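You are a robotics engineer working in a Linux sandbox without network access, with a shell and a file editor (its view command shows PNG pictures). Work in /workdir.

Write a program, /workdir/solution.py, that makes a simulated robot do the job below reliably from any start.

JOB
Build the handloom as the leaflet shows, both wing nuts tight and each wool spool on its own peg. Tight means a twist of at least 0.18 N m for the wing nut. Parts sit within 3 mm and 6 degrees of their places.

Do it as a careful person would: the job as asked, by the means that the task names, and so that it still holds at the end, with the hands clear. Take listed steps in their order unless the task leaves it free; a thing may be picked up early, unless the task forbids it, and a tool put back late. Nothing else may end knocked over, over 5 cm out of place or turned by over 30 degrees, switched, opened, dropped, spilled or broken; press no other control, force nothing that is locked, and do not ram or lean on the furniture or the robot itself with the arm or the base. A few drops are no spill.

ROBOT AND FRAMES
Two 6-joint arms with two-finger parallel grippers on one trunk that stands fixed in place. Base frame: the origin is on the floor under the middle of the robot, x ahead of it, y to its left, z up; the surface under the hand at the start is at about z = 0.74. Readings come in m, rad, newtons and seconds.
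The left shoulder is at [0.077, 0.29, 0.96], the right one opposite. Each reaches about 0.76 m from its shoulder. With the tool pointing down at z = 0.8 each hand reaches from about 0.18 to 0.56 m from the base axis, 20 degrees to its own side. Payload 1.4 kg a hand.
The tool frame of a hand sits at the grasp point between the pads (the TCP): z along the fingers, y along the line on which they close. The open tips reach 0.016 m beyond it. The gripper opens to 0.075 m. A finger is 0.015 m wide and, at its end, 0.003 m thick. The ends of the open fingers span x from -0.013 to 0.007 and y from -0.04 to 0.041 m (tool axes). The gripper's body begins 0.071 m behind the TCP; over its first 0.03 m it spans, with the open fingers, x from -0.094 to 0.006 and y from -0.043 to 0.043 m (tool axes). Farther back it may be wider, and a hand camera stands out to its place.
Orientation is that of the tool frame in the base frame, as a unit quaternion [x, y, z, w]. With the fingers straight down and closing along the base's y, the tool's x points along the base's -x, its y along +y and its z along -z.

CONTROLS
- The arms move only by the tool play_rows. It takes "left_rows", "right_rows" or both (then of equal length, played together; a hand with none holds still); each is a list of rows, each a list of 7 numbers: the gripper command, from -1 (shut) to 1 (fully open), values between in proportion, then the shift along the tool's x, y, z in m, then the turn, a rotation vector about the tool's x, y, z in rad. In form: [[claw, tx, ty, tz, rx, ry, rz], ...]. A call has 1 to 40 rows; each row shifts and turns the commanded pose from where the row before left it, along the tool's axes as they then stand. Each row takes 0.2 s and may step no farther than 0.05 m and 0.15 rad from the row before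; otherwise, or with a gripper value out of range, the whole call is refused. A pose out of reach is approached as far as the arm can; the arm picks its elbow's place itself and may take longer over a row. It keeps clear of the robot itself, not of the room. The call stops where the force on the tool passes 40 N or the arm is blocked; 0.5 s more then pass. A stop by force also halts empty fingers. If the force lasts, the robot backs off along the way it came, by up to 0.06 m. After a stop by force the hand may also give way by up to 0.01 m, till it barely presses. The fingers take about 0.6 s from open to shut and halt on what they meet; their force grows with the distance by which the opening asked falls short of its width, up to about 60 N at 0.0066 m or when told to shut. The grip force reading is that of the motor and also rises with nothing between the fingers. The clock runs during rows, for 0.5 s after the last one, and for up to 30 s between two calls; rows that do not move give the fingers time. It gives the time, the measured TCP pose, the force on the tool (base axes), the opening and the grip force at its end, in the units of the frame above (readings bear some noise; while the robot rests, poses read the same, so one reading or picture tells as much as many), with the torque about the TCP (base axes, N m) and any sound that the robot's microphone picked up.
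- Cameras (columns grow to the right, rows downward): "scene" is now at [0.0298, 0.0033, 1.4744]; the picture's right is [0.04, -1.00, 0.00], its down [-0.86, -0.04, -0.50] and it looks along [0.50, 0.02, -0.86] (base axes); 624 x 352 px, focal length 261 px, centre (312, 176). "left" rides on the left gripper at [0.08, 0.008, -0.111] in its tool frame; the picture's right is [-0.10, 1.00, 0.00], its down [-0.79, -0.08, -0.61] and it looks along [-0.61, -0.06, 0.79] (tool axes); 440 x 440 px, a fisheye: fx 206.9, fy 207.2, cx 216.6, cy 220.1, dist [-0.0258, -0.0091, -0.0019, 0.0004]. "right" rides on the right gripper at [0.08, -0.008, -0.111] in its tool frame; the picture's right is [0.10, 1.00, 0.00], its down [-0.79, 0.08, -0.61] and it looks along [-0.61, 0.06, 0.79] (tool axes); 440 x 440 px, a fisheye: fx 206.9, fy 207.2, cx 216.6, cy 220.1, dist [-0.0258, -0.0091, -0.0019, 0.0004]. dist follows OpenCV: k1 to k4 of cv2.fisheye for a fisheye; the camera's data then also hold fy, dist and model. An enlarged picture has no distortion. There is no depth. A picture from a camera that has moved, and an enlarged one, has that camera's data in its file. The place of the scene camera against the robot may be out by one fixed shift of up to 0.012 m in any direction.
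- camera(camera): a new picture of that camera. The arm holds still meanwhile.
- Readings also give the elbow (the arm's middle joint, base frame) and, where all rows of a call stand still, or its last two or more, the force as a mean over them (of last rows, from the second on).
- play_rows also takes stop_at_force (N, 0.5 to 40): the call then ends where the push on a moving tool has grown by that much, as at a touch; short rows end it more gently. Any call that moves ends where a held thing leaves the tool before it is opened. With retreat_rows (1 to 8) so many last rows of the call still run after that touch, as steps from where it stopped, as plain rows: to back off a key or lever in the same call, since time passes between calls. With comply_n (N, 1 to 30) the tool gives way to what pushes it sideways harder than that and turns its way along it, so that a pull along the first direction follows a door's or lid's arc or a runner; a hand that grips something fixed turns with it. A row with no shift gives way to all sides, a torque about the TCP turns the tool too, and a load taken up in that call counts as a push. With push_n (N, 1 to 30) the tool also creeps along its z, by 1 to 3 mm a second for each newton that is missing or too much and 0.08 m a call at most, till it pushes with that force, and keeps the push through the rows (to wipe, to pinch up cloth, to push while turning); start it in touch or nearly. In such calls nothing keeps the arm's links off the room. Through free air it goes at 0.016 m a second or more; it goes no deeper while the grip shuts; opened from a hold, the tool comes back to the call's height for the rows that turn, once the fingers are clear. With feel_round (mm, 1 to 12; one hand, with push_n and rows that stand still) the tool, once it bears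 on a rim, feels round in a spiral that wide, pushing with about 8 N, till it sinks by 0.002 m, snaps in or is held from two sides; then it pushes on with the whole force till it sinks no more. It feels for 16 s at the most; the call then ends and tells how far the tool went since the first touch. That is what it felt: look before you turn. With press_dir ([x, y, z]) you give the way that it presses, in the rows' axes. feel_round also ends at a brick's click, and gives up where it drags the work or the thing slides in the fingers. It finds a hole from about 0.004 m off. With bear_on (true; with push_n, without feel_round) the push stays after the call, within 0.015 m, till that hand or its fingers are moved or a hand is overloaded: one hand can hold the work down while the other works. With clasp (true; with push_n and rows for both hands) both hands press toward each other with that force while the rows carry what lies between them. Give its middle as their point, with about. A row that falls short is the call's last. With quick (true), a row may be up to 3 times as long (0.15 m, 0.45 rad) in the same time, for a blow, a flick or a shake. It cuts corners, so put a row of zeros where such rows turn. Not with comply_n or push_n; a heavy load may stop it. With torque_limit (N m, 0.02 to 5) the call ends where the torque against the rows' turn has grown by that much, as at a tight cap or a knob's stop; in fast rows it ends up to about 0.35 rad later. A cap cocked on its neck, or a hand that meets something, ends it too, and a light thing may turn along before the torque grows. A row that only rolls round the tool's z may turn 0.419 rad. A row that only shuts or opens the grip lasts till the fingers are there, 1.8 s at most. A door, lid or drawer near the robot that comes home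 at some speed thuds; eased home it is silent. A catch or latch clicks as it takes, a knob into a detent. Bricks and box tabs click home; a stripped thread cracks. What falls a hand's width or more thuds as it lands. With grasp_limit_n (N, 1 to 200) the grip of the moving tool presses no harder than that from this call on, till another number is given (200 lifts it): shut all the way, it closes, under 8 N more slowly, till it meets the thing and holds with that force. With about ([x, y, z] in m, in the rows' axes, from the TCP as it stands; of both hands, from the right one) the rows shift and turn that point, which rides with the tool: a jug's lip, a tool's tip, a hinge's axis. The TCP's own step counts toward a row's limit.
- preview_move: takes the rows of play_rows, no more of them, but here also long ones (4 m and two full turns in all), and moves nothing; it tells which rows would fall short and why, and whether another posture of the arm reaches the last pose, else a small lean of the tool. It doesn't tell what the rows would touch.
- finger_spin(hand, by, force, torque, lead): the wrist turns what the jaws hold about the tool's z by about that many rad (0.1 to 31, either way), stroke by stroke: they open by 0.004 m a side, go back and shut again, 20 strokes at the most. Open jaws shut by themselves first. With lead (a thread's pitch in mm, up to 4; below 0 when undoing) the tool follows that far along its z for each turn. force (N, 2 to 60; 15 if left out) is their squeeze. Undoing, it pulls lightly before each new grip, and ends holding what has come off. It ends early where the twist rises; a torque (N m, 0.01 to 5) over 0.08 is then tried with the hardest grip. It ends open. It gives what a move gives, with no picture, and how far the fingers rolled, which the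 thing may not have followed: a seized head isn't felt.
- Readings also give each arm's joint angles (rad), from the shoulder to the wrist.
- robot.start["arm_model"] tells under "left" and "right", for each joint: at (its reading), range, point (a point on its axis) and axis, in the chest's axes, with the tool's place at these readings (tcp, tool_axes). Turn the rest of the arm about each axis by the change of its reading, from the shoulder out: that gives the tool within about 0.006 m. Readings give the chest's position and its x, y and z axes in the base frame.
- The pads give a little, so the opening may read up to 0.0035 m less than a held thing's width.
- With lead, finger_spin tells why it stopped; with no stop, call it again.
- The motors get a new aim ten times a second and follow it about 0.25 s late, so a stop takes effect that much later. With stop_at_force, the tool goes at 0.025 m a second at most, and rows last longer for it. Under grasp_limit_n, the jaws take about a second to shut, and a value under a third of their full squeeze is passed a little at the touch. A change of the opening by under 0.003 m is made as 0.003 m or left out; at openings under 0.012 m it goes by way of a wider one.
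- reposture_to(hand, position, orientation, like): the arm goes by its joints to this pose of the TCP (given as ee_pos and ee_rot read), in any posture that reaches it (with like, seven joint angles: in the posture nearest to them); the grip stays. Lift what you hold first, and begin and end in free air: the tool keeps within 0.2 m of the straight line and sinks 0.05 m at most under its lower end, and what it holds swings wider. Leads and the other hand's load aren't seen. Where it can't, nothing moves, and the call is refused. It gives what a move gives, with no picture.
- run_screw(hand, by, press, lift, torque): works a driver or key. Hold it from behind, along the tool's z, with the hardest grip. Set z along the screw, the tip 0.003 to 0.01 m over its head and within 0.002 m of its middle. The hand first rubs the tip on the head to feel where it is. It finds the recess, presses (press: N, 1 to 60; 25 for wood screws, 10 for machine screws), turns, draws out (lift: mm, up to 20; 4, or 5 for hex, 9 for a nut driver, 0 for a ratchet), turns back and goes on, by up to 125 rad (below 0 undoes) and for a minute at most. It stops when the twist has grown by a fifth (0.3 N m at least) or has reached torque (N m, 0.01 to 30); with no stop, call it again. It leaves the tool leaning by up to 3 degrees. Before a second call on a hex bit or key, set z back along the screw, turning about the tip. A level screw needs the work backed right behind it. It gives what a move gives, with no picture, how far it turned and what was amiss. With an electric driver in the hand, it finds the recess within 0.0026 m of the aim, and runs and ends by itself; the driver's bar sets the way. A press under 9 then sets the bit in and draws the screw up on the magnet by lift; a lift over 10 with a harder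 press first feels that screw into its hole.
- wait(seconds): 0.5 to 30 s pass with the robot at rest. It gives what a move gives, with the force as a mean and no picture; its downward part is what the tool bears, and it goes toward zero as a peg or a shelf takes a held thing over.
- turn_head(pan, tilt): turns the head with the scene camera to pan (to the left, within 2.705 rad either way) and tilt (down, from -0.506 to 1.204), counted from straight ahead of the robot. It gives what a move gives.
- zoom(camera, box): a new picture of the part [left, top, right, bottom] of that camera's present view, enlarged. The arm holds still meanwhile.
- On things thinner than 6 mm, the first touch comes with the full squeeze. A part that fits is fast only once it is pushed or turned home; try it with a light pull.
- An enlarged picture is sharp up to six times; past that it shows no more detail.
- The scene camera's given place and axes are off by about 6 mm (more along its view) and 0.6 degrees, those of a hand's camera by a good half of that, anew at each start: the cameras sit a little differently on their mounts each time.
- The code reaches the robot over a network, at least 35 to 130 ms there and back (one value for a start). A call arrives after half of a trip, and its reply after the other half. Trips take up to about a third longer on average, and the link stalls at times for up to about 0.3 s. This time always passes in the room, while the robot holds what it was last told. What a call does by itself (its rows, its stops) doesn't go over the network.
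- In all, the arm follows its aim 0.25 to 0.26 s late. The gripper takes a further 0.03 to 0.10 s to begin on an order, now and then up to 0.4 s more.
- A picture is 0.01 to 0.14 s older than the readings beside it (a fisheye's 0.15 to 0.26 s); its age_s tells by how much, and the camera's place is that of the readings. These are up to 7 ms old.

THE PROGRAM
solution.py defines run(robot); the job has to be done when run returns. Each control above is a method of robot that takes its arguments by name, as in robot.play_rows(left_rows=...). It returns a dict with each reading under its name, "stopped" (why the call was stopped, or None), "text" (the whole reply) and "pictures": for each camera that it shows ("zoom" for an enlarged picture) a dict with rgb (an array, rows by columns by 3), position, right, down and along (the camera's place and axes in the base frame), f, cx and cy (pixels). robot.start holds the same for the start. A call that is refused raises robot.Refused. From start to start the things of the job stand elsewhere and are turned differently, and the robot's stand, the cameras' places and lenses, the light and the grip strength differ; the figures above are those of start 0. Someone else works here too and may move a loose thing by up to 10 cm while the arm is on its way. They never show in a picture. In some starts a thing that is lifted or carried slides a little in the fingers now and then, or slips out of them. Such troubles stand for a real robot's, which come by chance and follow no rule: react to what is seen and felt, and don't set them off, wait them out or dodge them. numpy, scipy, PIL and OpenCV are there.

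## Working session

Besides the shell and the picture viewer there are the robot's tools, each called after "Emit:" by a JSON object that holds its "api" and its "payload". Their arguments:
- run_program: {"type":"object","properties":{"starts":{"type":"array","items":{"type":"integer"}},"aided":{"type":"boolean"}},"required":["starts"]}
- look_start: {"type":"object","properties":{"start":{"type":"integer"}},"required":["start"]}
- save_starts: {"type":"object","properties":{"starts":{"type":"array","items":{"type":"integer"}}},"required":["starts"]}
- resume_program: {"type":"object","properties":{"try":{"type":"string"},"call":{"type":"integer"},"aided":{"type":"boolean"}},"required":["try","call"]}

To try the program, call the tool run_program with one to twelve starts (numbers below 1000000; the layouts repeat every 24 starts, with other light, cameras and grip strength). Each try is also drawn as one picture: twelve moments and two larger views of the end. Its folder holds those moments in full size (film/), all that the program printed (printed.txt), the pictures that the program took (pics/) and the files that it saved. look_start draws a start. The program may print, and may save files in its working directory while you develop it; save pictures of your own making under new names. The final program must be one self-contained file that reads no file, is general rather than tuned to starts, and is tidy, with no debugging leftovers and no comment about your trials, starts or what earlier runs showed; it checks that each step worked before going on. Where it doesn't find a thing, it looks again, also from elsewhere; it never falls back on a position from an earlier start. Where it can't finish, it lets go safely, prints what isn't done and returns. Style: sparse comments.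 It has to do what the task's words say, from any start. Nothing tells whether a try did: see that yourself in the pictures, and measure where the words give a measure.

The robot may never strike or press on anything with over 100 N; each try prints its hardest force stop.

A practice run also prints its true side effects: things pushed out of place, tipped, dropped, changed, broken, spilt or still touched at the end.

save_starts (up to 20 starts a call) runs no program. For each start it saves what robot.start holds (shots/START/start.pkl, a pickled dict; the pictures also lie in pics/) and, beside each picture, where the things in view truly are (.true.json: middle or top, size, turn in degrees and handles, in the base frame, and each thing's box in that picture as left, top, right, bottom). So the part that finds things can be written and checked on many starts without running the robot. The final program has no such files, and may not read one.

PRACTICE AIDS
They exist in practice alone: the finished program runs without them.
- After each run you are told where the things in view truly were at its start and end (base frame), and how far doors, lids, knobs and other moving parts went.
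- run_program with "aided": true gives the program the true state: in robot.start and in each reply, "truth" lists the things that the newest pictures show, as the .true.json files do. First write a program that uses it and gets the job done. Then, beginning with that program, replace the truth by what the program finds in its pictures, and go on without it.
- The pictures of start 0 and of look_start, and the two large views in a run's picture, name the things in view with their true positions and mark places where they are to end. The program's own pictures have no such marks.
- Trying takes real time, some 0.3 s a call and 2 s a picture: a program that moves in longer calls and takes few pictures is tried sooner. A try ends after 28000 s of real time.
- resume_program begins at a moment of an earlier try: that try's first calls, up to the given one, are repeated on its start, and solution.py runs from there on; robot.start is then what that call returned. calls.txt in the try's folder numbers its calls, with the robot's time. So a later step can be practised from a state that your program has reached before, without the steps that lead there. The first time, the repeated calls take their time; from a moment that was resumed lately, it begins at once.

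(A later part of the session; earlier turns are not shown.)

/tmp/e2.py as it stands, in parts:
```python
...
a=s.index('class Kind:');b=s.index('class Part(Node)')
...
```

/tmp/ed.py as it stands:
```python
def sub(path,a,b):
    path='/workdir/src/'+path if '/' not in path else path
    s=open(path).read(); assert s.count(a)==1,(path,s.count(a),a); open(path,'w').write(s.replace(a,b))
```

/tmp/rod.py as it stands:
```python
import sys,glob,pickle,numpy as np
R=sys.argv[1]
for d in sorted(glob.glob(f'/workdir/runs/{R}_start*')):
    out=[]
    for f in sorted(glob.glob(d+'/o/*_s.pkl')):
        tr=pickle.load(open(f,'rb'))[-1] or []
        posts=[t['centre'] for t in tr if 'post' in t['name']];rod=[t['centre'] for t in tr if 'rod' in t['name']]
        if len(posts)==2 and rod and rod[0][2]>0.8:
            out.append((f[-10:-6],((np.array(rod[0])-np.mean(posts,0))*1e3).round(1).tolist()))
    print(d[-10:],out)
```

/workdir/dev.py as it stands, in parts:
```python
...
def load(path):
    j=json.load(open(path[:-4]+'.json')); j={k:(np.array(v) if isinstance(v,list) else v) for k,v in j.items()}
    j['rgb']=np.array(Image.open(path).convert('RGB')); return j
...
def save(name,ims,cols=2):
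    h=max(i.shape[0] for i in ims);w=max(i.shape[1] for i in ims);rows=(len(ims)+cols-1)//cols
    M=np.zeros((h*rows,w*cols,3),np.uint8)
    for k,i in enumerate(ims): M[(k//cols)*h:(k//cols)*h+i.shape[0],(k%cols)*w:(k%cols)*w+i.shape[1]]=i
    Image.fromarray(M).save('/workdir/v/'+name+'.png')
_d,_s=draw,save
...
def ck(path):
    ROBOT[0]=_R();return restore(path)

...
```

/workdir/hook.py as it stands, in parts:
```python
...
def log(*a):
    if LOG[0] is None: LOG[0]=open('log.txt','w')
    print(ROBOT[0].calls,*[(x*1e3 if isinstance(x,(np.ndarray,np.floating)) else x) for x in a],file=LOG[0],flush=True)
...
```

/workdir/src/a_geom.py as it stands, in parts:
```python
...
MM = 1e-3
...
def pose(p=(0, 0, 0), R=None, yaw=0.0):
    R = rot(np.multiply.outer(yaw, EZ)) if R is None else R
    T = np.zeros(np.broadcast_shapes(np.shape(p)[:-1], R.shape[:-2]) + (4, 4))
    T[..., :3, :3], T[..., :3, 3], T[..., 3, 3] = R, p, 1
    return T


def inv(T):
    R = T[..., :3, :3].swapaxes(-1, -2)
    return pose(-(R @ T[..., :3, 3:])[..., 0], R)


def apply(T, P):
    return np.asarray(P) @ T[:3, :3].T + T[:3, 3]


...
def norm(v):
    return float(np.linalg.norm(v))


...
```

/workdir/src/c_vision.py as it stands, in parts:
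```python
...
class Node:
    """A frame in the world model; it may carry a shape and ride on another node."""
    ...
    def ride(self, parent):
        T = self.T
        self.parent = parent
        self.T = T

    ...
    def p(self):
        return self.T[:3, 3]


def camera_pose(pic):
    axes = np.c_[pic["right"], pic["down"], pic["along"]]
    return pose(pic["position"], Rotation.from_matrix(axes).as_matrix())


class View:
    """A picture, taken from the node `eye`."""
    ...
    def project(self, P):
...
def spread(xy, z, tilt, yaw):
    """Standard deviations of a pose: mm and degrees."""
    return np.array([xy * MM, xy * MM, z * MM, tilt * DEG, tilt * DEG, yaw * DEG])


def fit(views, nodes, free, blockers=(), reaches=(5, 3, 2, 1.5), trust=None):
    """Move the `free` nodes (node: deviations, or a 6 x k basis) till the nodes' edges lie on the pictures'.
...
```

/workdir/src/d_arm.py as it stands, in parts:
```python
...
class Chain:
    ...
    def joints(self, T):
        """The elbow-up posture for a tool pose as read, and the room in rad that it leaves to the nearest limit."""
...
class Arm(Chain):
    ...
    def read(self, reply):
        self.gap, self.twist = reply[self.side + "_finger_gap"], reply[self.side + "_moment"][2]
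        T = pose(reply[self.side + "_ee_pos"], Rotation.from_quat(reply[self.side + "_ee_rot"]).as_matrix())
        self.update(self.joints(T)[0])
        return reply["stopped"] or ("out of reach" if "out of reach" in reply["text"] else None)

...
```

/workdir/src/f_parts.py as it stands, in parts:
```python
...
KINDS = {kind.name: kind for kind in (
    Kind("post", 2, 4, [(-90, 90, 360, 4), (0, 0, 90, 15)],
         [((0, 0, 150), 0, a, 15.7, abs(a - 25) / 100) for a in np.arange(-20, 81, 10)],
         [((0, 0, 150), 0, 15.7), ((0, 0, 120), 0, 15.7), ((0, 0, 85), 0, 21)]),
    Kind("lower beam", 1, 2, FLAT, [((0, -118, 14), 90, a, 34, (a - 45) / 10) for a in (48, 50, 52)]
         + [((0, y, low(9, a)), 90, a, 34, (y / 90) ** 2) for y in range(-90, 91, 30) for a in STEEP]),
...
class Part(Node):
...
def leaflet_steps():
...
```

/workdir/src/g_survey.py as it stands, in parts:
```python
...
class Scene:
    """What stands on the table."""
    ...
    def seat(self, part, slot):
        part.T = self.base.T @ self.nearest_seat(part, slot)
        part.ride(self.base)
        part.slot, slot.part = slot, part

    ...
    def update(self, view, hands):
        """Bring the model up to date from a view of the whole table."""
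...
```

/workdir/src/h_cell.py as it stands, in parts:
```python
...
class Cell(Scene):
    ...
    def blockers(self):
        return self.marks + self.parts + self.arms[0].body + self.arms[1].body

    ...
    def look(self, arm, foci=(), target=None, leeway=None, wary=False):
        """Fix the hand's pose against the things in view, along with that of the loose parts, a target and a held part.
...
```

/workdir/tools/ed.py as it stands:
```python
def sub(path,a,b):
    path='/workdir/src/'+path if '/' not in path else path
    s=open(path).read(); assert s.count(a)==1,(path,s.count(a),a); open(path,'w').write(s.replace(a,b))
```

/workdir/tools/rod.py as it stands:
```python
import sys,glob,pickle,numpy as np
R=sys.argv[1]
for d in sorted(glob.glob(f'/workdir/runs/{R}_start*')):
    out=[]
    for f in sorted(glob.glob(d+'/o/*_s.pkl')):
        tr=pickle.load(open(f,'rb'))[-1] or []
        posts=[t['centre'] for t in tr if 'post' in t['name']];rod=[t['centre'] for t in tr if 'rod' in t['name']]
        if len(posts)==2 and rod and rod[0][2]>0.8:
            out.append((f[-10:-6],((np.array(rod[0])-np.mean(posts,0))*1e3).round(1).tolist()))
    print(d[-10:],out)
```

View /workdir/v/a.png

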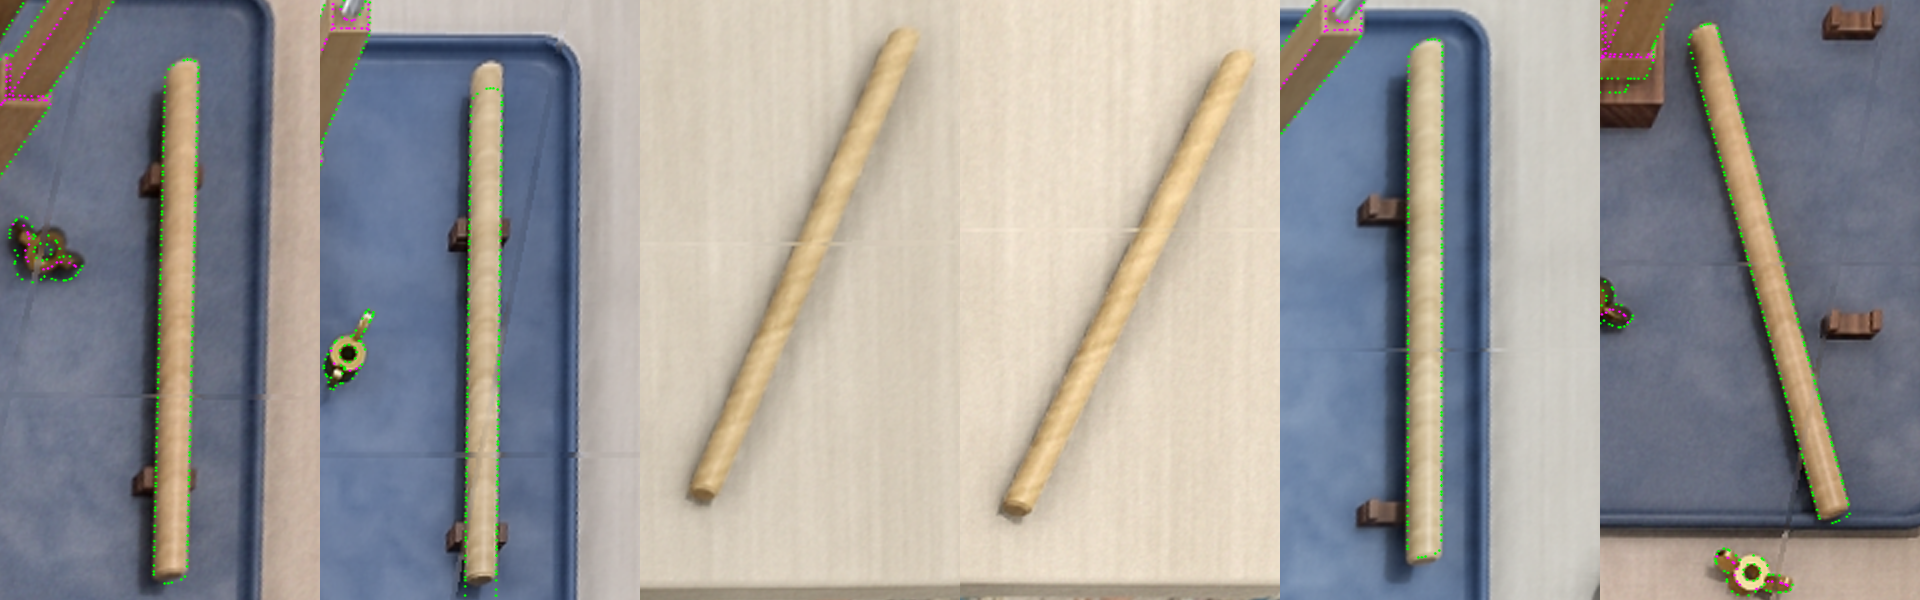

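```bash
cd /workdir; ls runs | tail -30 | tr '\n' ' '; ls runs/035_start17 | head -50 | tr '\n' ' '; ls runs/035_start17/pics | wc -l; ls runs/035_start17/pics | sed -n 100,110p; grep -n "step heddle\|step top" runs/035_start17/log.txt; df -h /workdir | tail -1; du -sh runs
```

```text
032_start3 032_start5 032_start6 032_start9 033_start3 034_start1 035_start1 035_start10 035_start11 035_start14 035_start15 035_start17 035_start19 035_start22 035_start23 035_start3 035_start6 035_start9 036_start12 036_start13 036_start16 036_start18 036_start2 036_start20 036_start21 036_start3 036_start4 036_start5 036_start7 036_start8 calls.txt ck1112.pkl ck1116.pkl ck1131.pkl ck1145.pkl ck1165.pkl ck1181.pkl ck1202.pkl ck1220.pkl ck1241.pkl ck1259.pkl ck126.pkl ck143.pkl ck164.pkl ck188.pkl ck282.pkl ck305.pkl ck337.pkl ck351.pkl ck363.pkl ck377.pkl ck403.pkl ck42.pkl ck426.pkl ck457.pkl ck478.pkl ck520.pkl ck536.pkl ck560.pkl ck67.pkl ck819.pkl ck838.pkl ck856.pkl film film.png log.txt o pics printed.txt solution.py 1204
092_zoom.png
094_right.json
094_right.png
095_zoom.json
095_zoom.png
098_right.json
098_right.png
099_zoom.json
099_zoom.png
1002_right.json
1002_right.png
481:403 step heddle rod
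509:426 step heddle rod
541:457 step top beam
565:478 step top beam
1227:1112 step heddle rod
/dev/vda        252G   11G   72G  13% /
8.3G	runs
```

```bash
cd /workdir; ./L 035 17 403 460 230; cat runs/035_start17/pics/095_zoom.json; sed -n 426,457p runs/035_start17/calls.txt | cut -c1-150
```

```text
403 loom 0.89 
403 look l agree 0.90 tool [0.4 1.5 -0.8 0.1 0.1 0.3] base [-0.3 0.05] bracket 350/0.93 d[0.1 -0.3 0.2 0.3 -2.6 0]est-true [6. -8.3 -0.3] tilt 3.0/3
403 inspect [0.56 -0.38 0.25] [0.3, -2.6, -0.1] 0.93 350
403 plan heddle rod right 0.0 rod [459.33 -323.05 760.86] [0 0 1.36] [0 642.79 -766.04] skew 0 0
404 move l 24 miss [-0.8 1.2 -1.2 -0.1 0.5 -0.1] F [-0.76, -6.75, -4.31] gap 29.0
407 move r 18 miss [-0.5 0.7 -2.1 -0.1 0.3 -0.2] F [5.34, -0.77, -2.11] gap 25.8
409 loom 0.85 
409 look r agree 0.86 tool [-5.7 -0.2 -2.9 -0.3 1.3 -0.1] base [0.4 -0.18] rod 258/0.95 d[20.7 4.1 0.1 0 0 1.1]est-true [25.1 -10 -0.1] tilt 0.1/9
410 move r 13 miss [-1.8 -0.7 -1. -0.2 0.6 -0.1] F [-4.92, -0.43, 2.4] gap 25.8
412 loom 0.83 
412 look r agree 0.84 tool [1. -0.4 0.5 0.2 -0.3 0] base [0.32 -0.21] rod 273/0.89 d[-0.7 -0.3 0.1 0 0 -0.1]est-true [24.3 -10.3 0] tilt 0.0/9
412 steer [0.13 0.78 0.56]
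413 move r 8 miss [-1.1 -0.6 -0.5 -0.1 -0.1 -0.1] F [-4.68, -0.93, 2.97] gap 25.8
415 loom 0.79 
415 look r agree 0.82 tool [-0.1 -0.6 0.3 0.1 -0.1 0] base [0.17 -0.04] rod 264/0.89 d[0 -0.2 0 0 0 0]est-true [24.3 -10.5 0] tilt 0.0/9
415 steer [1.08 1.02 0.16]
416 move r 9 miss [-0.3 1.3 -0.4 0 0 0.2] F [-4.71, -1.05, 2.58] gap 25.8
418 loom 0.79 
418 look r agree 0.84 tool [0 0.2 -0.2 0.1 0 0.1] base [0.03 -0.03] rod 266/0.89 d[-0.6 0 0 0 0 0]est-true [23.7 -10.5 0] tilt 0.0/9
418 steer [-0.28 -1.52 0.55]
419 move r 9 miss [-0.9 0 0.3 0.1 0.2 0.1] F [-4.1, -0.44, 2.82] gap 25.8
421 loom 0.80 
421 look r agree 0.84 tool [0.1 0 -0.1 0 0 0] base [-0.01 0.05] rod 268/0.88 d[-0.4 -0.1 0 0 0 0]est-true [23.4 -10.6 0] tilt 0.0/9
421 steer [0.33 -0.04 -0.16]
422 gap 0.0126 14.0
423 move r 11 miss [-0.1 0 -2.4 0.1 0.2 0] F [-0.48, -0.7, -3.76] gap 12.6
426 locate base 0.80 0.80 [-2.26 -0.24] 0.1
426 loom 0.90 
426 look r agree 0.87 tool [-0.5 -0.1 -0.5 0 0.1 0] base [-0.98 -0.45] held 278/0.91 d[2.1 -0.2 -2.7 0 -0.3 0] est-true [17.5 -11.1 0.7] tilt 0.2/9
426 deliver 0.0 0
427 move r 32 miss [-0.3 0.4 -1.3 -0.4 0.2 -0.4] F [0.87, 0.38, 3.3] gap 12.6
431 locate base 0.86 0.86 [-1.16 1.17] 0.5
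431 loom 0.91 
431 look r agree 0.89 tool [-0.4 -0.2 0.1 0.1 -0.4 0.2] base [0.68 0.2] held 316/0.84 d[-2.1 0.2 0.5 0 -0.9 0] est-true [4.5 8.6 0.6] tilt 45.6/54
432 move r 8 miss [-1. 0.9 -1.7 -0.3 0.4 0.1] F [0.41, -0.88, 2.4] gap 12.6
436 locate base 0.86 0.86 [-1.82 0.97] 0.6
436 loom 0.89 
436 look r agree 0.88 tool [0.6 -1.1 -0.6 -0.1 0 -0.1] base [0.24 -0.33] held 315/0.81 d[2.4 -0.2 1.5 0.1 1.6 0.1] est-true [7.1 7.6 -1.] tilt 45.0/54 ['nut 0.47']
436 steer [-3.32 0.88 6.64]
437 move r 10 miss [-0.3 -1.1 0.3 -0.2 0.2 -0.2] F [0.71, -0.29, 3.23] gap 12.6
441 locate base 0.85 0.85 [-2.02 1.27] 0.6
441 loom 0.90 
441 look r agree 0.89 tool [-0.1 0.2 0.2 0.1 0 0.1] base [0.13 -0.18] held 331/0.82 d[-0.2 0.1 0.1 0 0 0] est-true [6.3 7.7 -1.3] tilt 45.2/54 ['nut 0.47']
441 steer [0.58 0.53 -0.67]
442 move r 6 miss [-0.5 0.3 0 0.1 0.2 0] F [0.37, -0.64, 3.0] gap 12.6
446 locate base 0.86 0.86 [-2.1 1.45] 0.6
446 loom 0.89 
446 look r agree 0.90 tool [0 -0.2 -0.4 -0.1 0 0.1] base [0.13 0.21] held 285/0.78 d[0.2 0 -0.2 0 0.1 0] est-true [6.4 8.1 -1.2] tilt 45.2/54
446 gate 13.000000000000002 0.6636453691096106 5.708462652654678
447 move r 3 miss [1.3 1.2 3.1 0.3 -0.7 0] F [-0.43, -1.56, 4.63] gap 12.6
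451 locate base 0.82 0.82 [-2.26 1.25] 0.4
451 loom 0.87 
451 look r agree 0.88 tool [-0.1 -0.1 0.2 0.1 0 0] base [0.11 0.12] held 287/0.76 d[0 0.1 -0.1 0 0.1 0] est-true [6.2 7.6 -0.4] tilt 46.1/55 ['nut 0.47']
451 down 1.5862188819294945 0.9856794995377616
454 move r 10 miss [2.2 -0.1 0.9 0.4 -0.4 -0.3] F [2.41, 4.9, -1.85] gap 26.7
457 locate base 0.90 0.90 [-2.4 1.11] 0.4
457 loom 0.85 
457 look r agree 0.87 tool [-0.8 1.4 -0.5 0 0.1 0.2] base [-0.03 -0.31] rod 272/0.75 d[1.5 -1. -1.3 -0.9 0 -0.8]est-true [6.5 6.7 -1.2] tilt 45.5/56 ['nut 0.46']
457 inspect [1.57 -0.6 -1.32] [-0.9, 0.0, -0.8] 0.75 272
457 plan top beam left 0.0 top beam [514.12 -0.72 754.07] [0 0 8.18] [0 537.3 -843.39] skew 0 0
459 move r 40 miss [-0.8 -0.8 -1.9 0 0.1 0.1] F [-0.49, 4.74, -2.56] gap 26.7
{"position": [0.4215, -0.02, 0.9659], "right": [-0.991, -0.0689, -0.115], "down": [-0.1236, 0.1367, 0.9829], "along": [-0.052, 0.9882, -0.144], "f": 453.8, "cx": 199.3, "cy": 691.5, "age_s": 0.187}426 616.6 s zoom
427 626.7 s play_rows
428 626.8 s camera
429 626.8 s zoom
430 626.9 s zoom
431 627.0 s zoom
432 631.3 s play_rows
433 631.4 s camera
434 631.5 s zoom
435 631.6 s zoom
436 631.7 s zoom
437 636.6 s play_rows
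438 636.7 s camera
439 636.8 s zoom
440 636.8 s zoom
441 636.9 s zoom
442 640.5 s play_rows
443 640.6 s camera
444 640.7 s zoom
445 640.8 s zoom
446 640.9 s zoom
447 644.0 s play_rows
448 644.1 s camera
449 644.2 s zoom
450 644.3 s zoom
451 644.4 s zoom
452 646.6 s play_rows
453 647.8 s play_rows
454 651.6 s play_rows
455 651.7 s camera
456 651.8 s zoom
457 651.9 s zoom
```

```bash
cd /workdir; cat > tools/replay.py <<'E'
# replay the looks of a recorded run (rod steps) with the present code
import re,os
from dev import *
def upgrade(job):
    job.ghosts=[];job.surveys=1;job.table=job.room[1]
    for s,n in zip(job.slots,leaflet_steps()): s.slack,s.lead,s.seats=n.slack,n.lead,n.seats
    return job
def sview(f,job):
    rgb,fo,c,T,tr=pickle.load(open(f,'rb'));v=object.__new__(View);v.rgb=rgb.astype(np.float32);v.f,v.c,v.dist,v.maps=fo,c,None,{};v.size=np.array(rgb.shape[1::-1]);v.eye=Node('e',T,parent=job.head);return v,tr
def looks(d,a,b):
    out=[];gap=None
    for l in open(d+'/log.txt'):
        w=l.split()
        if not w or not w[0].isdigit(): continue
        n=int(w[0])
        if w[1]=='move': gap=float(w[-1])*MM
        if w[1]=='gap': gap=float(w[2])
        if a<n<=b and w[1]=='look': out.append((n,w[2],gap,'held' in l,l))
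    return out
def pics_of(d,n):
    out=[]
    while True:
        f=glob.glob(d+'/pics/%03d_*.png'%n)[0];out.insert(0,load(f));n-=1
        if 'zoom' not in f: return out
def mount(d,job,arm):
    s=int(d.split('start')[1]);st=pickle.load(open(f'/workdir/shots/{s%24}/start.pkl','rb'))
    return inv(pose(st[arm.side+'_ee_pos'],Rotation.from_quat(st[arm.side+'_ee_rot']).as_matrix()))@camera_pose(st['pictures'][arm.side])
def steps(d):
    return [(int(l.split()[0]),l.split('step ')[1].strip()) for l in open(d+'/log.txt') if ' step ' in l]
def rod_looks(d):
    st=steps(d);i=[k for k,(n,s) in enumerate(st) if s=='heddle rod'][0];a,b=st[i][0],st[i+2][0]
    job=upgrade(ck(d+f'/ck{a}.pkl'));rod=[p for p in job.parts if p.name=='rod'][0];was=False
    sv=sview(sorted(glob.glob(d+'/o/*_s.pkl'))[0],job)[0]
    for n,side,gap,held,line in looks(d,a,b):
        arm=job.arms[side=='r'];ps=pics_of(d,n);arm.gap=gap
        scene=[p for p in ps if abs(p['position'][2]-1.47)<0.05];ps=[p for p in ps if abs(p['position'][2]-1.47)>0.05]
        if held and not was:
            if n==st[i+1][0]: pass
            rod.ride(arm.tool);arm.held,arm.anchor,rod.points=rod,rod.local,100
        if was and not held:
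            arm.held=None;rod.ride(None);job.seat(rod,job.slots[5])
        was=held
        arm.update(arm.joints(camera_pose(ps[0])@inv(mount(d,job,arm)))[0])
        views=[View(p,arm.eye) for p in ps];w=View(scene[0],job.head) if scene else sv
        arm.pictures=lambda *f:list(views);job.watch=lambda p:w
        yield n,job,arm,rod,views+[w],line
E
cat > /tmp/r2.py <<'E'
exec(open('/workdir/tools/replay.py').read())
out=[]
for s in sys.argv[1:]:
    d=f'/workdir/runs/035_start{s}'
    for n,job,arm,rod,views,line in rod_looks(d):
        notes=[];Scene.note=lambda s,*a:notes.append(a)
        try: job.look(arm,(),None if arm.held else rod,spread(1,1,1.5,3) if rod.slot else None)
        except Setback as e: print('SETBACK',e)
        e=[a for a in notes if 'ends' in a[0]]
        print(s,n,'held' if arm.held else 'seat' if rod.slot else 'rack',len(views),'%.2f'%rod.match,e and (e[-1][0],round(e[-1][1]*1e3,2),e[-1][2]),(apply(inv(job.base.T),rod.p)*1e3).round(1),flush=True)
        out.append((s,n,'held' if arm.held else 'seat' if rod.slot else 'rack',rod.T,[(v.rgb.astype(np.uint8),v.f,v.c,v.dist,v.eye.T) for v in views]))
pickle.dump(out,open('/tmp/rodset_%s.pkl'%sys.argv[1],'wb'))
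E
(./py /tmp/r2.py 17 19 22 14 1 > /tmp/o1 2>&1 &  ./py /tmp/r2.py 6 9 10 11 15 23 > /tmp/o2 2>&1; wait); cat /tmp/o1 | cut -c1-150; ./py /tmp/rod.py 035
```

```text
17 409 rack 2 0.96 ('   ends 0.35', np.float64(-3.0), 'next 0.01') [  77.6 -326.3   14.4]
17 412 rack 2 0.94 ('   ends 0.33', np.float64(0.0), 'next 0.01') [  77.6 -326.3   14.4]
Traceback (most recent call last):
  File "/tmp/r2.py", line 5, in <module>
    for n,job,arm,rod,views,line in rod_looks(d):
                                    ~~~~~~~~~^^^
  File "<string>", line 35, in rod_looks
  File "<string>", line 23, in pics_of
IndexError: list index out of range
035_start1 [('1313', [-36.0, 0.0, 19.0])]
35_start10 [('1257', [-36.0, -2.5, 19.0]), ('1331', [-36.5, -3.5, 19.0]), ('1421', [-35.0, -0.5, 19.0]), ('1535', [-35.0, -0.5, 19.0])]
35_start11 [('1167', [-35.5, 7.5, 19.0]), ('1360', [-34.5, 6.5, 19.0]), ('1367', [-34.5, 6.5, 19.0]), ('1374', [-34.5, 6.5, 19.0]), ('1425', [-34.5, 6.5, 19.0]), ('1432', [-34.5, 6.5, 19.0]), ('1444', [-34.5, 6.5, 19.0]), ('1451', [-34.5, 6.5, 19.0]), ('1502', [-34.5, 6.5, 19.0]), ('1509', [-34.5, 6.5, 19.0]), ('1521', [-34.5, 6.5, 19.0]), ('1528', [-34.5, 6.5, 19.0]), ('1579', [-34.5, 6.5, 19.0]), ('1586', [-34.5, 6.5, 19.0]), ('1599', [-34.5, 6.5, 19.0]), ('1606', [-34.5, 6.5, 19.0])]
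35_start14 [('1125', [-30.0, 18.5, -25.0]), ('1132', [-30.0, 18.5, -25.0]), ('1147', [-30.0, 18.5, -25.0]), ('1154', [-30.0, 18.5, -25.0]), ('1161', [-30.0, 18.5, -25.0]), ('1168', [-30.0, 18.5, -25.0]), ('1175', [-30.0, 18.5, -25.0]), ('1182', [-30.0, 18.5, -25.0]), ('1189', [-30.0, 18.5, -25.0])]
35_start15 [('1278', [-35.5, 1.0, 19.0]), ('1442', [-35.5, 0.0, 19.0])]
35_start17 [('1131', [-36.0, -16.5, 19.0]), ('1296', [-36.5, -16.5, 19.0])]
35_start19 [('1391', [-36.0, 5.0, 19.0])]
35_start22 [('1401', [-35.0, 4.5, 19.0])]
35_start23 [('1428', [-36.0, 0.5, 19.0])]
035_start3 []
035_start6 [('1364', [-36.0, 3.0, 19.0])]
035_start9 [('1388', [-36.0, 3.0, 19.0])]
```

```bash
cd /workdir; ls runs/035_start17/pics | grep png | sort -n | awk -F_ '$1+0>400 && $1+0<460' | tr '\n' ' '; sed -n 403,416p runs/035_start17/calls.txt; cat /tmp/o2 | cut -c1-150
```

```text
402_left.png 403_zoom.png 406_left.png 407_zoom.png 409_left.png 410_zoom.png 412_left.png 413_zoom.png 417_left.png 418_zoom.png 420_left.png 421_zoom.png 423_left.png 424_zoom.png 426_left.png 427_zoom.png 429_left.png 430_zoom.png 432_left.png 433_zoom.png 435_left.png 436_zoom.png 439_left.png 440_zoom.png 444_left.png 445_zoom.png 450_right.png 451_zoom.png 453_right.png 454_zoom.png 457_right.png 458_zoom.png 403 578.5 s zoom
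404 587.1 s play_rows
405 587.9 s reposture_to
406 589.0 s play_rows
407 594.1 s play_rows
408 594.1 s camera
409 594.2 s zoom
410 599.4 s play_rows
411 599.5 s camera
412 599.6 s zoom
413 603.0 s play_rows
414 603.1 s camera
415 603.2 s zoom
416 607.0 s play_rows
6 380 rack 2 0.00 ('   ends 0.09', np.float64(100.0), 'next 0.00') [  73.6 -317.4   14.2]
6 383 rack 2 0.00 ('   ends 0.00', np.float64(93.5), 'next 0.00') [  73.4 -317.7   14.2]
6 386 rack 2 0.43 ('   ends 0.00', np.float64(-50.75), 'next 0.00') [  73.3 -316.7   14.1]
6 389 rack 2 1.00 ('   ends 0.00', np.float64(-81.25), 'next 0.00') [  73.2 -315.9   14.1]
6 394 held 3 1.00 ('   ends 0.00', np.float64(-100.0), 'next 0.00') [  75.4 -322.8   19.6]
6 399 held 2 1.00 ('   ends 0.05', np.float64(-51.0), 'next 0.01') [  74.3 -320.5    6.4]
Traceback (most recent call last):
  File "/tmp/r2.py", line 5, in <module>
    for n,job,arm,rod,views,line in rod_looks(d):
                                    ~~~~~~~~~^^^
  File "<string>", line 35, in rod_looks
  File "<string>", line 23, in pics_of
IndexError: list index out of range
```

```bash
cd /workdir; grep -c "camera\|zoom" runs/035_start17/calls.txt; ls runs/035_start17/pics | grep png | sort -n | wc -l;  ls runs/035_start17/pics | grep png | sort -n | head -12 | tr '\n' ' '; head -14 runs/035_start17/calls.txt | tr '\n' ';'
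python3 - <<'E'
exec(open('/tmp/ed.py').read())
sub('/workdir/tools/replay.py',"""    out=[]
    while True:
        f=glob.glob(d+'/pics/%03d_*.png'%n)[0];out.insert(0,load(f));n-=1
""","""    out=[];calls=[int(l.split()[0]) for l in open(d+'/calls.txt') if l.split()[-1] in('camera','zoom')]
    files=sorted(glob.glob(d+'/pics/*.png'),key=lambda f:int(os.path.basename(f).split('_')[0]))[-len(calls):]
    while True:
        f=files[calls.index(n)];out.insert(0,load(f));n-=1
""")
E
(./py /tmp/r2.py 17 19 22 14 1 > /tmp/o1 2>&1 &  ./py /tmp/r2.py 6 9 10 11 15 23 > /tmp/o2 2>&1; wait); cat /tmp/o1 | cut -c1-150
```

```text
599
602
000_left.png 000_right.png 000_scene.png 004_scene.png 005_zoom.png 006_zoom.png 007_zoom.png 008_zoom.png 009_zoom.png 010_zoom.png 013_right.png 014_zoom.png 1 1.3 s reposture_to;2 3.4 s reposture_to;3 4.5 s turn_head;4 4.6 s camera;5 4.7 s zoom;6 4.7 s zoom;7 4.8 s zoom;8 4.9 s zoom;9 5.0 s zoom;10 5.1 s zoom;11 17.5 s play_rows;12 17.6 s camera;13 17.7 s zoom;14 19.4 s play_rows;17 409 rack 3 0.97 ('   ends 0.46', np.float64(-1.75), 'next 0.05') [  79.3 -320.7   14.5]
17 412 rack 3 0.96 ('   ends 0.35', np.float64(-0.5), 'next 0.06') [  78.4 -320.4   14.5]
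17 415 rack 3 0.95 ('   ends 0.33', np.float64(0.0), 'next 0.04') [  78.4 -320.4   14.4]
17 418 rack 3 0.94 ('   ends 0.33', np.float64(0.5), 'next 0.03') [  78.2 -320.2   14.3]
17 421 rack 3 0.94 ('   ends 0.32', np.float64(0.0), 'next 0.03') [  78.1 -320.2   14.2]
17 426 held 3 0.97 ('   ends 0.09', np.float64(5.5), 'next 0.01') [  81.3 -318.9   52. ]
17 431 held 4 0.92 ('   ends 0.06', np.float64(7.25), 'next 0.04') [  2.4 -12.6 155.4]
17 436 held 4 0.93 ('   ends 0.33', np.float64(4.75), 'next 0.12') [  4.7 -19.2 138.1]
17 441 held 4 0.95 ('   ends 0.12', np.float64(1.75), 'next 0.01') [  3.1 -19.2 142.5]
17 446 held 4 0.94 ('   ends 0.25', np.float64(0.5), 'next 0.01') [  3.  -19.3 130.8]
17 451 held 4 0.93 ('   ends 0.20', np.float64(-0.5), 'next 0.03') [  4.7 -17.4 125.4]
17 457 seat 3 0.88 ('   ends 0.38', np.float64(17.25), 'next 0.19') [  3.9 -17.3 125.1]
19 433 rack 3 0.99 ('   ends 0.27', np.float64(-2.25), 'next 0.08') [  77.6 -319.4   14.9]
19 436 rack 3 0.99 ('   ends 0.17', np.float64(0.0), 'next 0.09') [  77.6 -319.4   14.9]
19 439 rack 3 0.99 ('   ends 0.08', np.float64(0.25), 'next 0.08') [  77.5 -319.5   14.9]
19 444 held 3 0.98 ('   ends 0.49', np.float64(2.0), 'next 0.01') [  77.7 -318.    48.6]
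19 450 held 4 1.00 ('   ends 0.25', np.float64(0.25), 'next 0.04') [  3.8   0.  154.6]
19 455 held 4 0.99 ('   ends 0.29', np.float64(0.25), 'next 0.04') [  4.2  -0.3 139.2]
19 460 held 4 0.99 ('   ends 0.30', np.float64(0.25), 'next 0.07') [  4.7   0.6 130.6]
19 465 held 4 0.98 ('   ends 0.35', np.float64(0.0), 'next 0.04') [  5.1   1.1 124.4]
19 470 held 4 0.99 ('   ends 0.43', np.float64(0.0), 'next 0.08') [  4.8   0.3 124.2]
19 475 held 4 1.00 ('   ends 0.43', np.float64(0.0), 'next 0.09') [  4.1  -1.1 124.4]
19 481 seat 3 0.95 ('   ends 0.05', np.float64(-0.75), 'next 0.04') [  4.3   0.  124.6]
22 471 rack 3 0.99 ('   ends 0.06', np.float64(-1.25), 'next 0.01') [  76.5 -317.4   15.6]
22 474 rack 3 0.99 ('   ends 0.02', np.float64(-1.5), 'next 0.01') [  76.6 -317.2   15.4]
22 477 rack 3 0.99 ('   ends 0.02', np.float64(-1.75), 'next 0.01') [  76.5 -315.6   15.2]
22 480 rack 3 0.98 ('   ends 0.01', np.float64(-74.0), 'next 0.01') [  76.8 -314.3   14.9]
22 485 held 3 1.00 ('   ends 0.20', np.float64(-4.0), 'next 0.01') [  69.7 -317.3   51.5]
22 491 held 4 0.98 ('   ends 0.05', np.float64(-64.75), 'next 0.03') [  5.3  -7.4 153.1]
22 496 held 4 0.99 ('   ends 0.04', np.float64(-61.25), 'next 0.02') [  4.5  -5.5 140.3]
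22 501 held 4 0.97 ('   ends 0.03', np.float64(-58.75), 'next 0.01') [  3.9  -4.1 129.8]
22 506 held 4 0.97 ('   ends 0.02', np.float64(-59.5), 'next 0.00') [  4.7  -3.5 123.2]
22 512 seat 3 0.96 ('   ends 0.63', np.float64(-0.5), 'next 0.03') [  4.3   0.5 124.5]
14 332 rack 3 0.95 ('   ends 0.15', np.float64(-1.5), 'next 0.07') [  73.2 -319.2   14.4]
14 335 rack 3 1.00 ('   ends 0.07', np.float64(-4.25), 'next 0.01') [  73.1 -319.1   14.4]
14 338 rack 3 1.00 ('   ends 0.07', np.float64(-4.25), 'next 0.04') [  73.1 -319.1   14.4]
14 343 held 3 0.99 ('   ends 0.56', np.float64(-0.25), 'next 0.00') [  74.  -320.5   51.6]
14 348 held 4 0.96 ('   ends 0.01', np.float64(-33.25), 'next 0.00') [  2.6 -26.8 155.7]
14 353 held 4 0.98 ('   ends 0.00', np.float64(-7.5), 'next 0.00') [  3.  -27.1 140. ]
14 358 held 4 0.97 ('   ends 0.07', np.float64(-7.0), 'next 0.03') [  4.7 -26.3 140. ]
14 363 held 4 0.98 ('   ends 0.01', np.float64(-30.25), 'next 0.00') [  5.  -25.7 141.4]
14 368 held 4 0.94 ('   ends 0.62', np.float64(-9.75), 'next 0.00') [  3.6 -15.2 130.2]
14 373 held 4 0.97 ('   ends 0.11', np.float64(-9.25), 'next 0.02') [  5.  -15.2 125.5]
14 378 held 4 0.95 ('   ends 0.11', np.float64(-9.5), 'next 0.02') [  4.9 -16.5 125.3]
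14 384 seat 3 0.85 ('   ends 0.03', np.float64(-92.25), 'next 0.00') [  3.7  -0.  125. ]
1 397 rack 3 0.99 ('   ends 0.34', np.float64(-1.25), 'next 0.00') [  74.7 -319.    14.7]
1 400 rack 3 0.99 ('   ends 0.34', np.float64(0.25), 'next 0.00') [  74.6 -318.9   14.7]
1 403 rack 3 0.99 ('   ends 0.36', np.float64(0.0), 'next 0.00') [  74.6 -318.9   14.7]
1 406 rack 3 0.99 ('   ends 0.04', np.float64(-0.75), 'next 0.00') [  74.7 -318.9   14.8]
1 409 rack 3 0.99 ('   ends 0.00', np.float64(-2.25), 'next 0.00') [  74.6 -318.9   14.9]
1 414 held 3 1.00 ('   ends 0.07', np.float64(0.75), 'next 0.00') [  72.9 -317.7   46.1]
1 419 held 4 1.00 ('   ends 0.02', np.float64(-53.75), 'next 0.00') [  2.3  -4.4 155.7]
1 424 held 4 0.99 ('   ends 0.02', np.float64(-52.25), 'next 0.00') [  2.4  -2.4 139.3]
1 429 held 4 0.99 ('   ends 0.00', np.float64(-42.0), 'next 0.00') [  3.8  -0.7 141.8]
1 434 held 4 1.00 ('   ends 0.00', np.float64(-7.0), 'next 0.00') [  3.5  -1.4 128.1]
1 439 held 4 0.99 ('   ends 0.00', np.float64(-53.25), 'next 0.00') [  5.6  -0.  123.7]
1 444 held 4 0.99 ('   ends 0.00', np.float64(-58.75), 'next 0.00') [  6.1  -0.1 123.7]
1 449 held 4 1.00 ('   ends 0.00', np.float64(-5.5), 'next 0.00') [  5.3  -1.2 123.8]
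1 455 seat 3 0.95 ('   ends 0.43', np.float64(1.25), 'next 0.04') [  3.9  -1.2 124.7]
```

```bash
cd /workdir; cat > /tmp/r3.py <<'E'
from dev import *
data=sum([pickle.load(open(f,'rb')) for f in glob.glob('/tmp/rodset_*.pkl')],[])
def views_of(d):
    out=[]
    for rgb,f,c,dist,T in d[4]:
        v=object.__new__(View);v.rgb=rgb.astype(np.float32);v.f,v.c,v.dist,v.maps=f,c,dist,{};v.size=np.array(rgb.shape[1::-1]);v.eye=Node('e',T);out.append(v)
    return out
if __name__=='__main__':
    ims=[]
    for key in sys.argv[1:]:
        s,n=key.split(':');d=[d for d in data if d[0]==s and d[1]==int(n)][0];rod=Part(KINDS['rod'],d[3])
        vs=views_of(d)
        for v in (vs+[None])[:4]:
            if v is None: ims.append(np.zeros((10,10,3),np.uint8));continue
            im=draw2(v,[rod],[],scale=1,spacing=6)
            if im.shape[1]>700:
                u,w=v.project(rod.p).astype(int);im=im[max(w-200,0):w+200,max(u-200,0):u+200]
            ims.append(im[:440,:480])
    save('a',ims,4)
E
./py /tmp/r3.py 1:434 22:501 14:363
```

```text
(no output)
```

View /workdir/v/a.png

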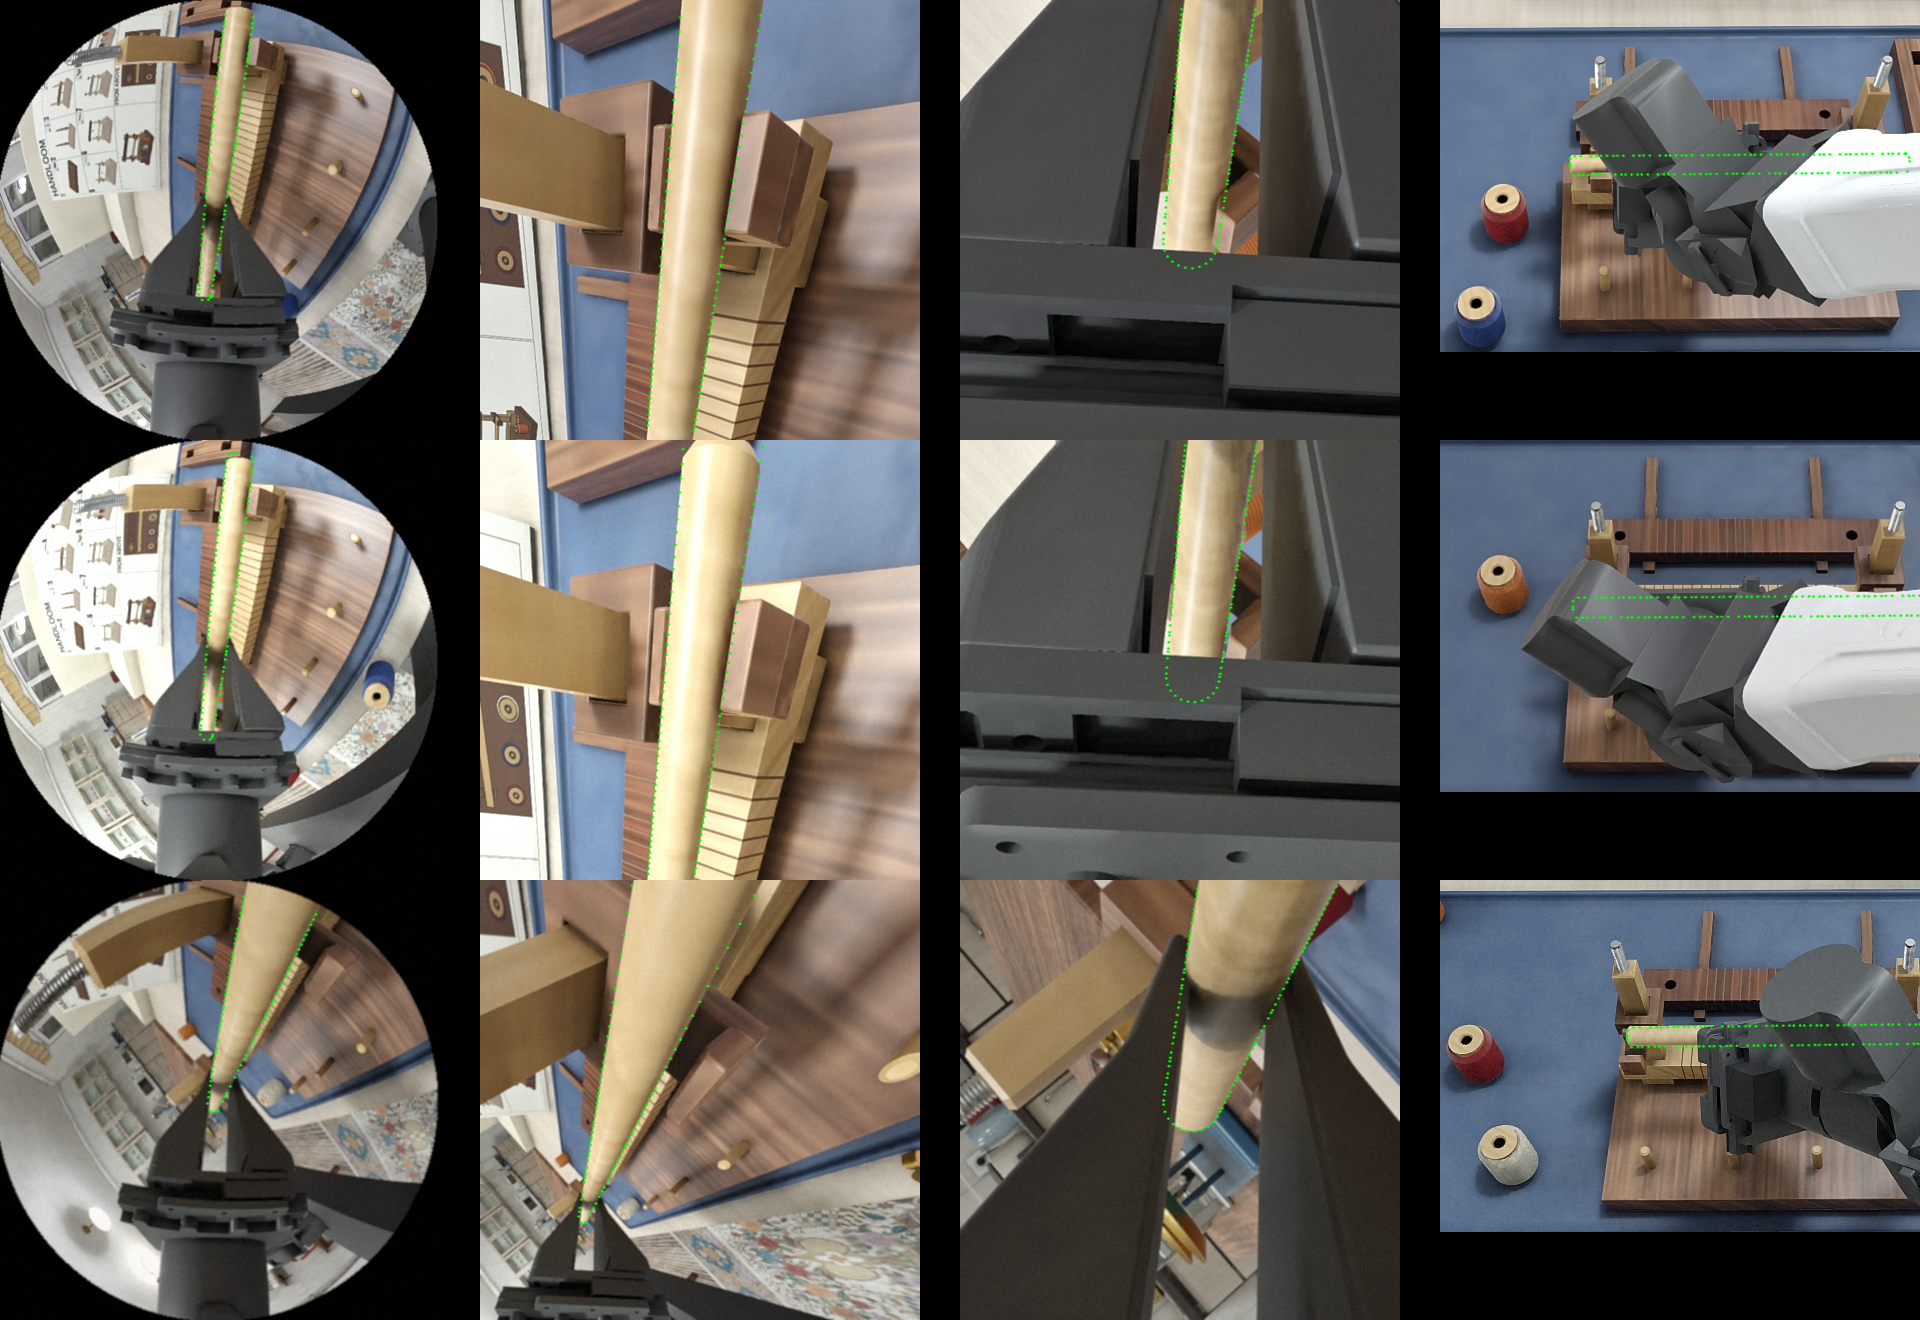

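```bash
cd /workdir; python3 - <<'E'
exec(open('/tmp/ed.py').read())
sub('/tmp/r2.py',"for v in views]))","for v in views],[Node(b.name,b.T,b.shape) for b in job.blockers() if b is not rod],job.base.T))")
E
cat > /tmp/r4.py <<'E'
exec(open('/workdir/tools/replay.py').read())
out=[]
for d in sorted(glob.glob('/workdir/runs/03[56]_start*')):
    cks=sorted(int(f.split('ck')[-1][:-4]) for f in glob.glob(d+'/ck*.pkl'))
    fs=sorted(glob.glob(d+'/o/*_s.pkl'))
    for f in fs[:1]+fs[1:][-1:]:
        n=int(f[-10:-6]);k=[c for c in cks if c>=n] or cks[-1:]
        if not k: continue
        job=upgrade(ck(d+f'/ck{k[0]}.pkl'));v,tr=sview(f,job)
        for a in job.arms: a.update(a.joints(a.home)[0])
        rod=[p for p in job.parts if p.name=='rod'];t=[t for t in tr if 'rod' in t['name']]
        if not rod or not t or rod[0].parent not in (None,job.base): continue
        rod=rod[0]
        if norm(rod.p-t[0]['centre'])>0.04: continue
        fit([v],[rod],{rod:spread(4,0.01,0.01,6)},job.blockers(),(5,4,2,1.5))
        out.append((d.split('start')[1],n,'over'+d[14:17],rod.T,[(v.rgb.astype(np.uint8),v.f,v.c,v.dist,v.eye.T)],[Node(b.name,b.T,b.shape) for b in job.blockers() if b is not rod],job.base.T))
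pickle.dump(out,open('/tmp/rodset_over.pkl','wb'));print(len(out))
E
(./py /tmp/r2.py 17 19 22 14 1 > /tmp/o1 2>&1;  ./py /tmp/r4.py) &  ./py /tmp/r2.py 6 9 10 11 15 23 > /tmp/o2 2>&1; wait; ls -la /tmp/rodset*; tail -3 /tmp/o2
```

```text
43
-rw-r--r-- 1 agent agent 178359574 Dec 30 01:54 /tmp/rodset_17.pkl
-rw-r--r-- 1 agent agent 218458436 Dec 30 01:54 /tmp/rodset_6.pkl
-rw-r--r-- 1 agent agent 151385613 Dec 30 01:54 /tmp/rodset_over.pkl
23 388 held 4 0.99 ('   ends 0.30', np.float64(0.25), 'next 0.04') [  3.8  -1.4 123.4]
23 393 held 4 0.99 ('   ends 0.22', np.float64(-12.5), 'next 0.16') [  3.9  11.3 127.5]
23 399 seat 3 0.95 ('   ends 0.33', np.float64(2.0), 'next 0.06') [  4.5  -2.  124.3]
```

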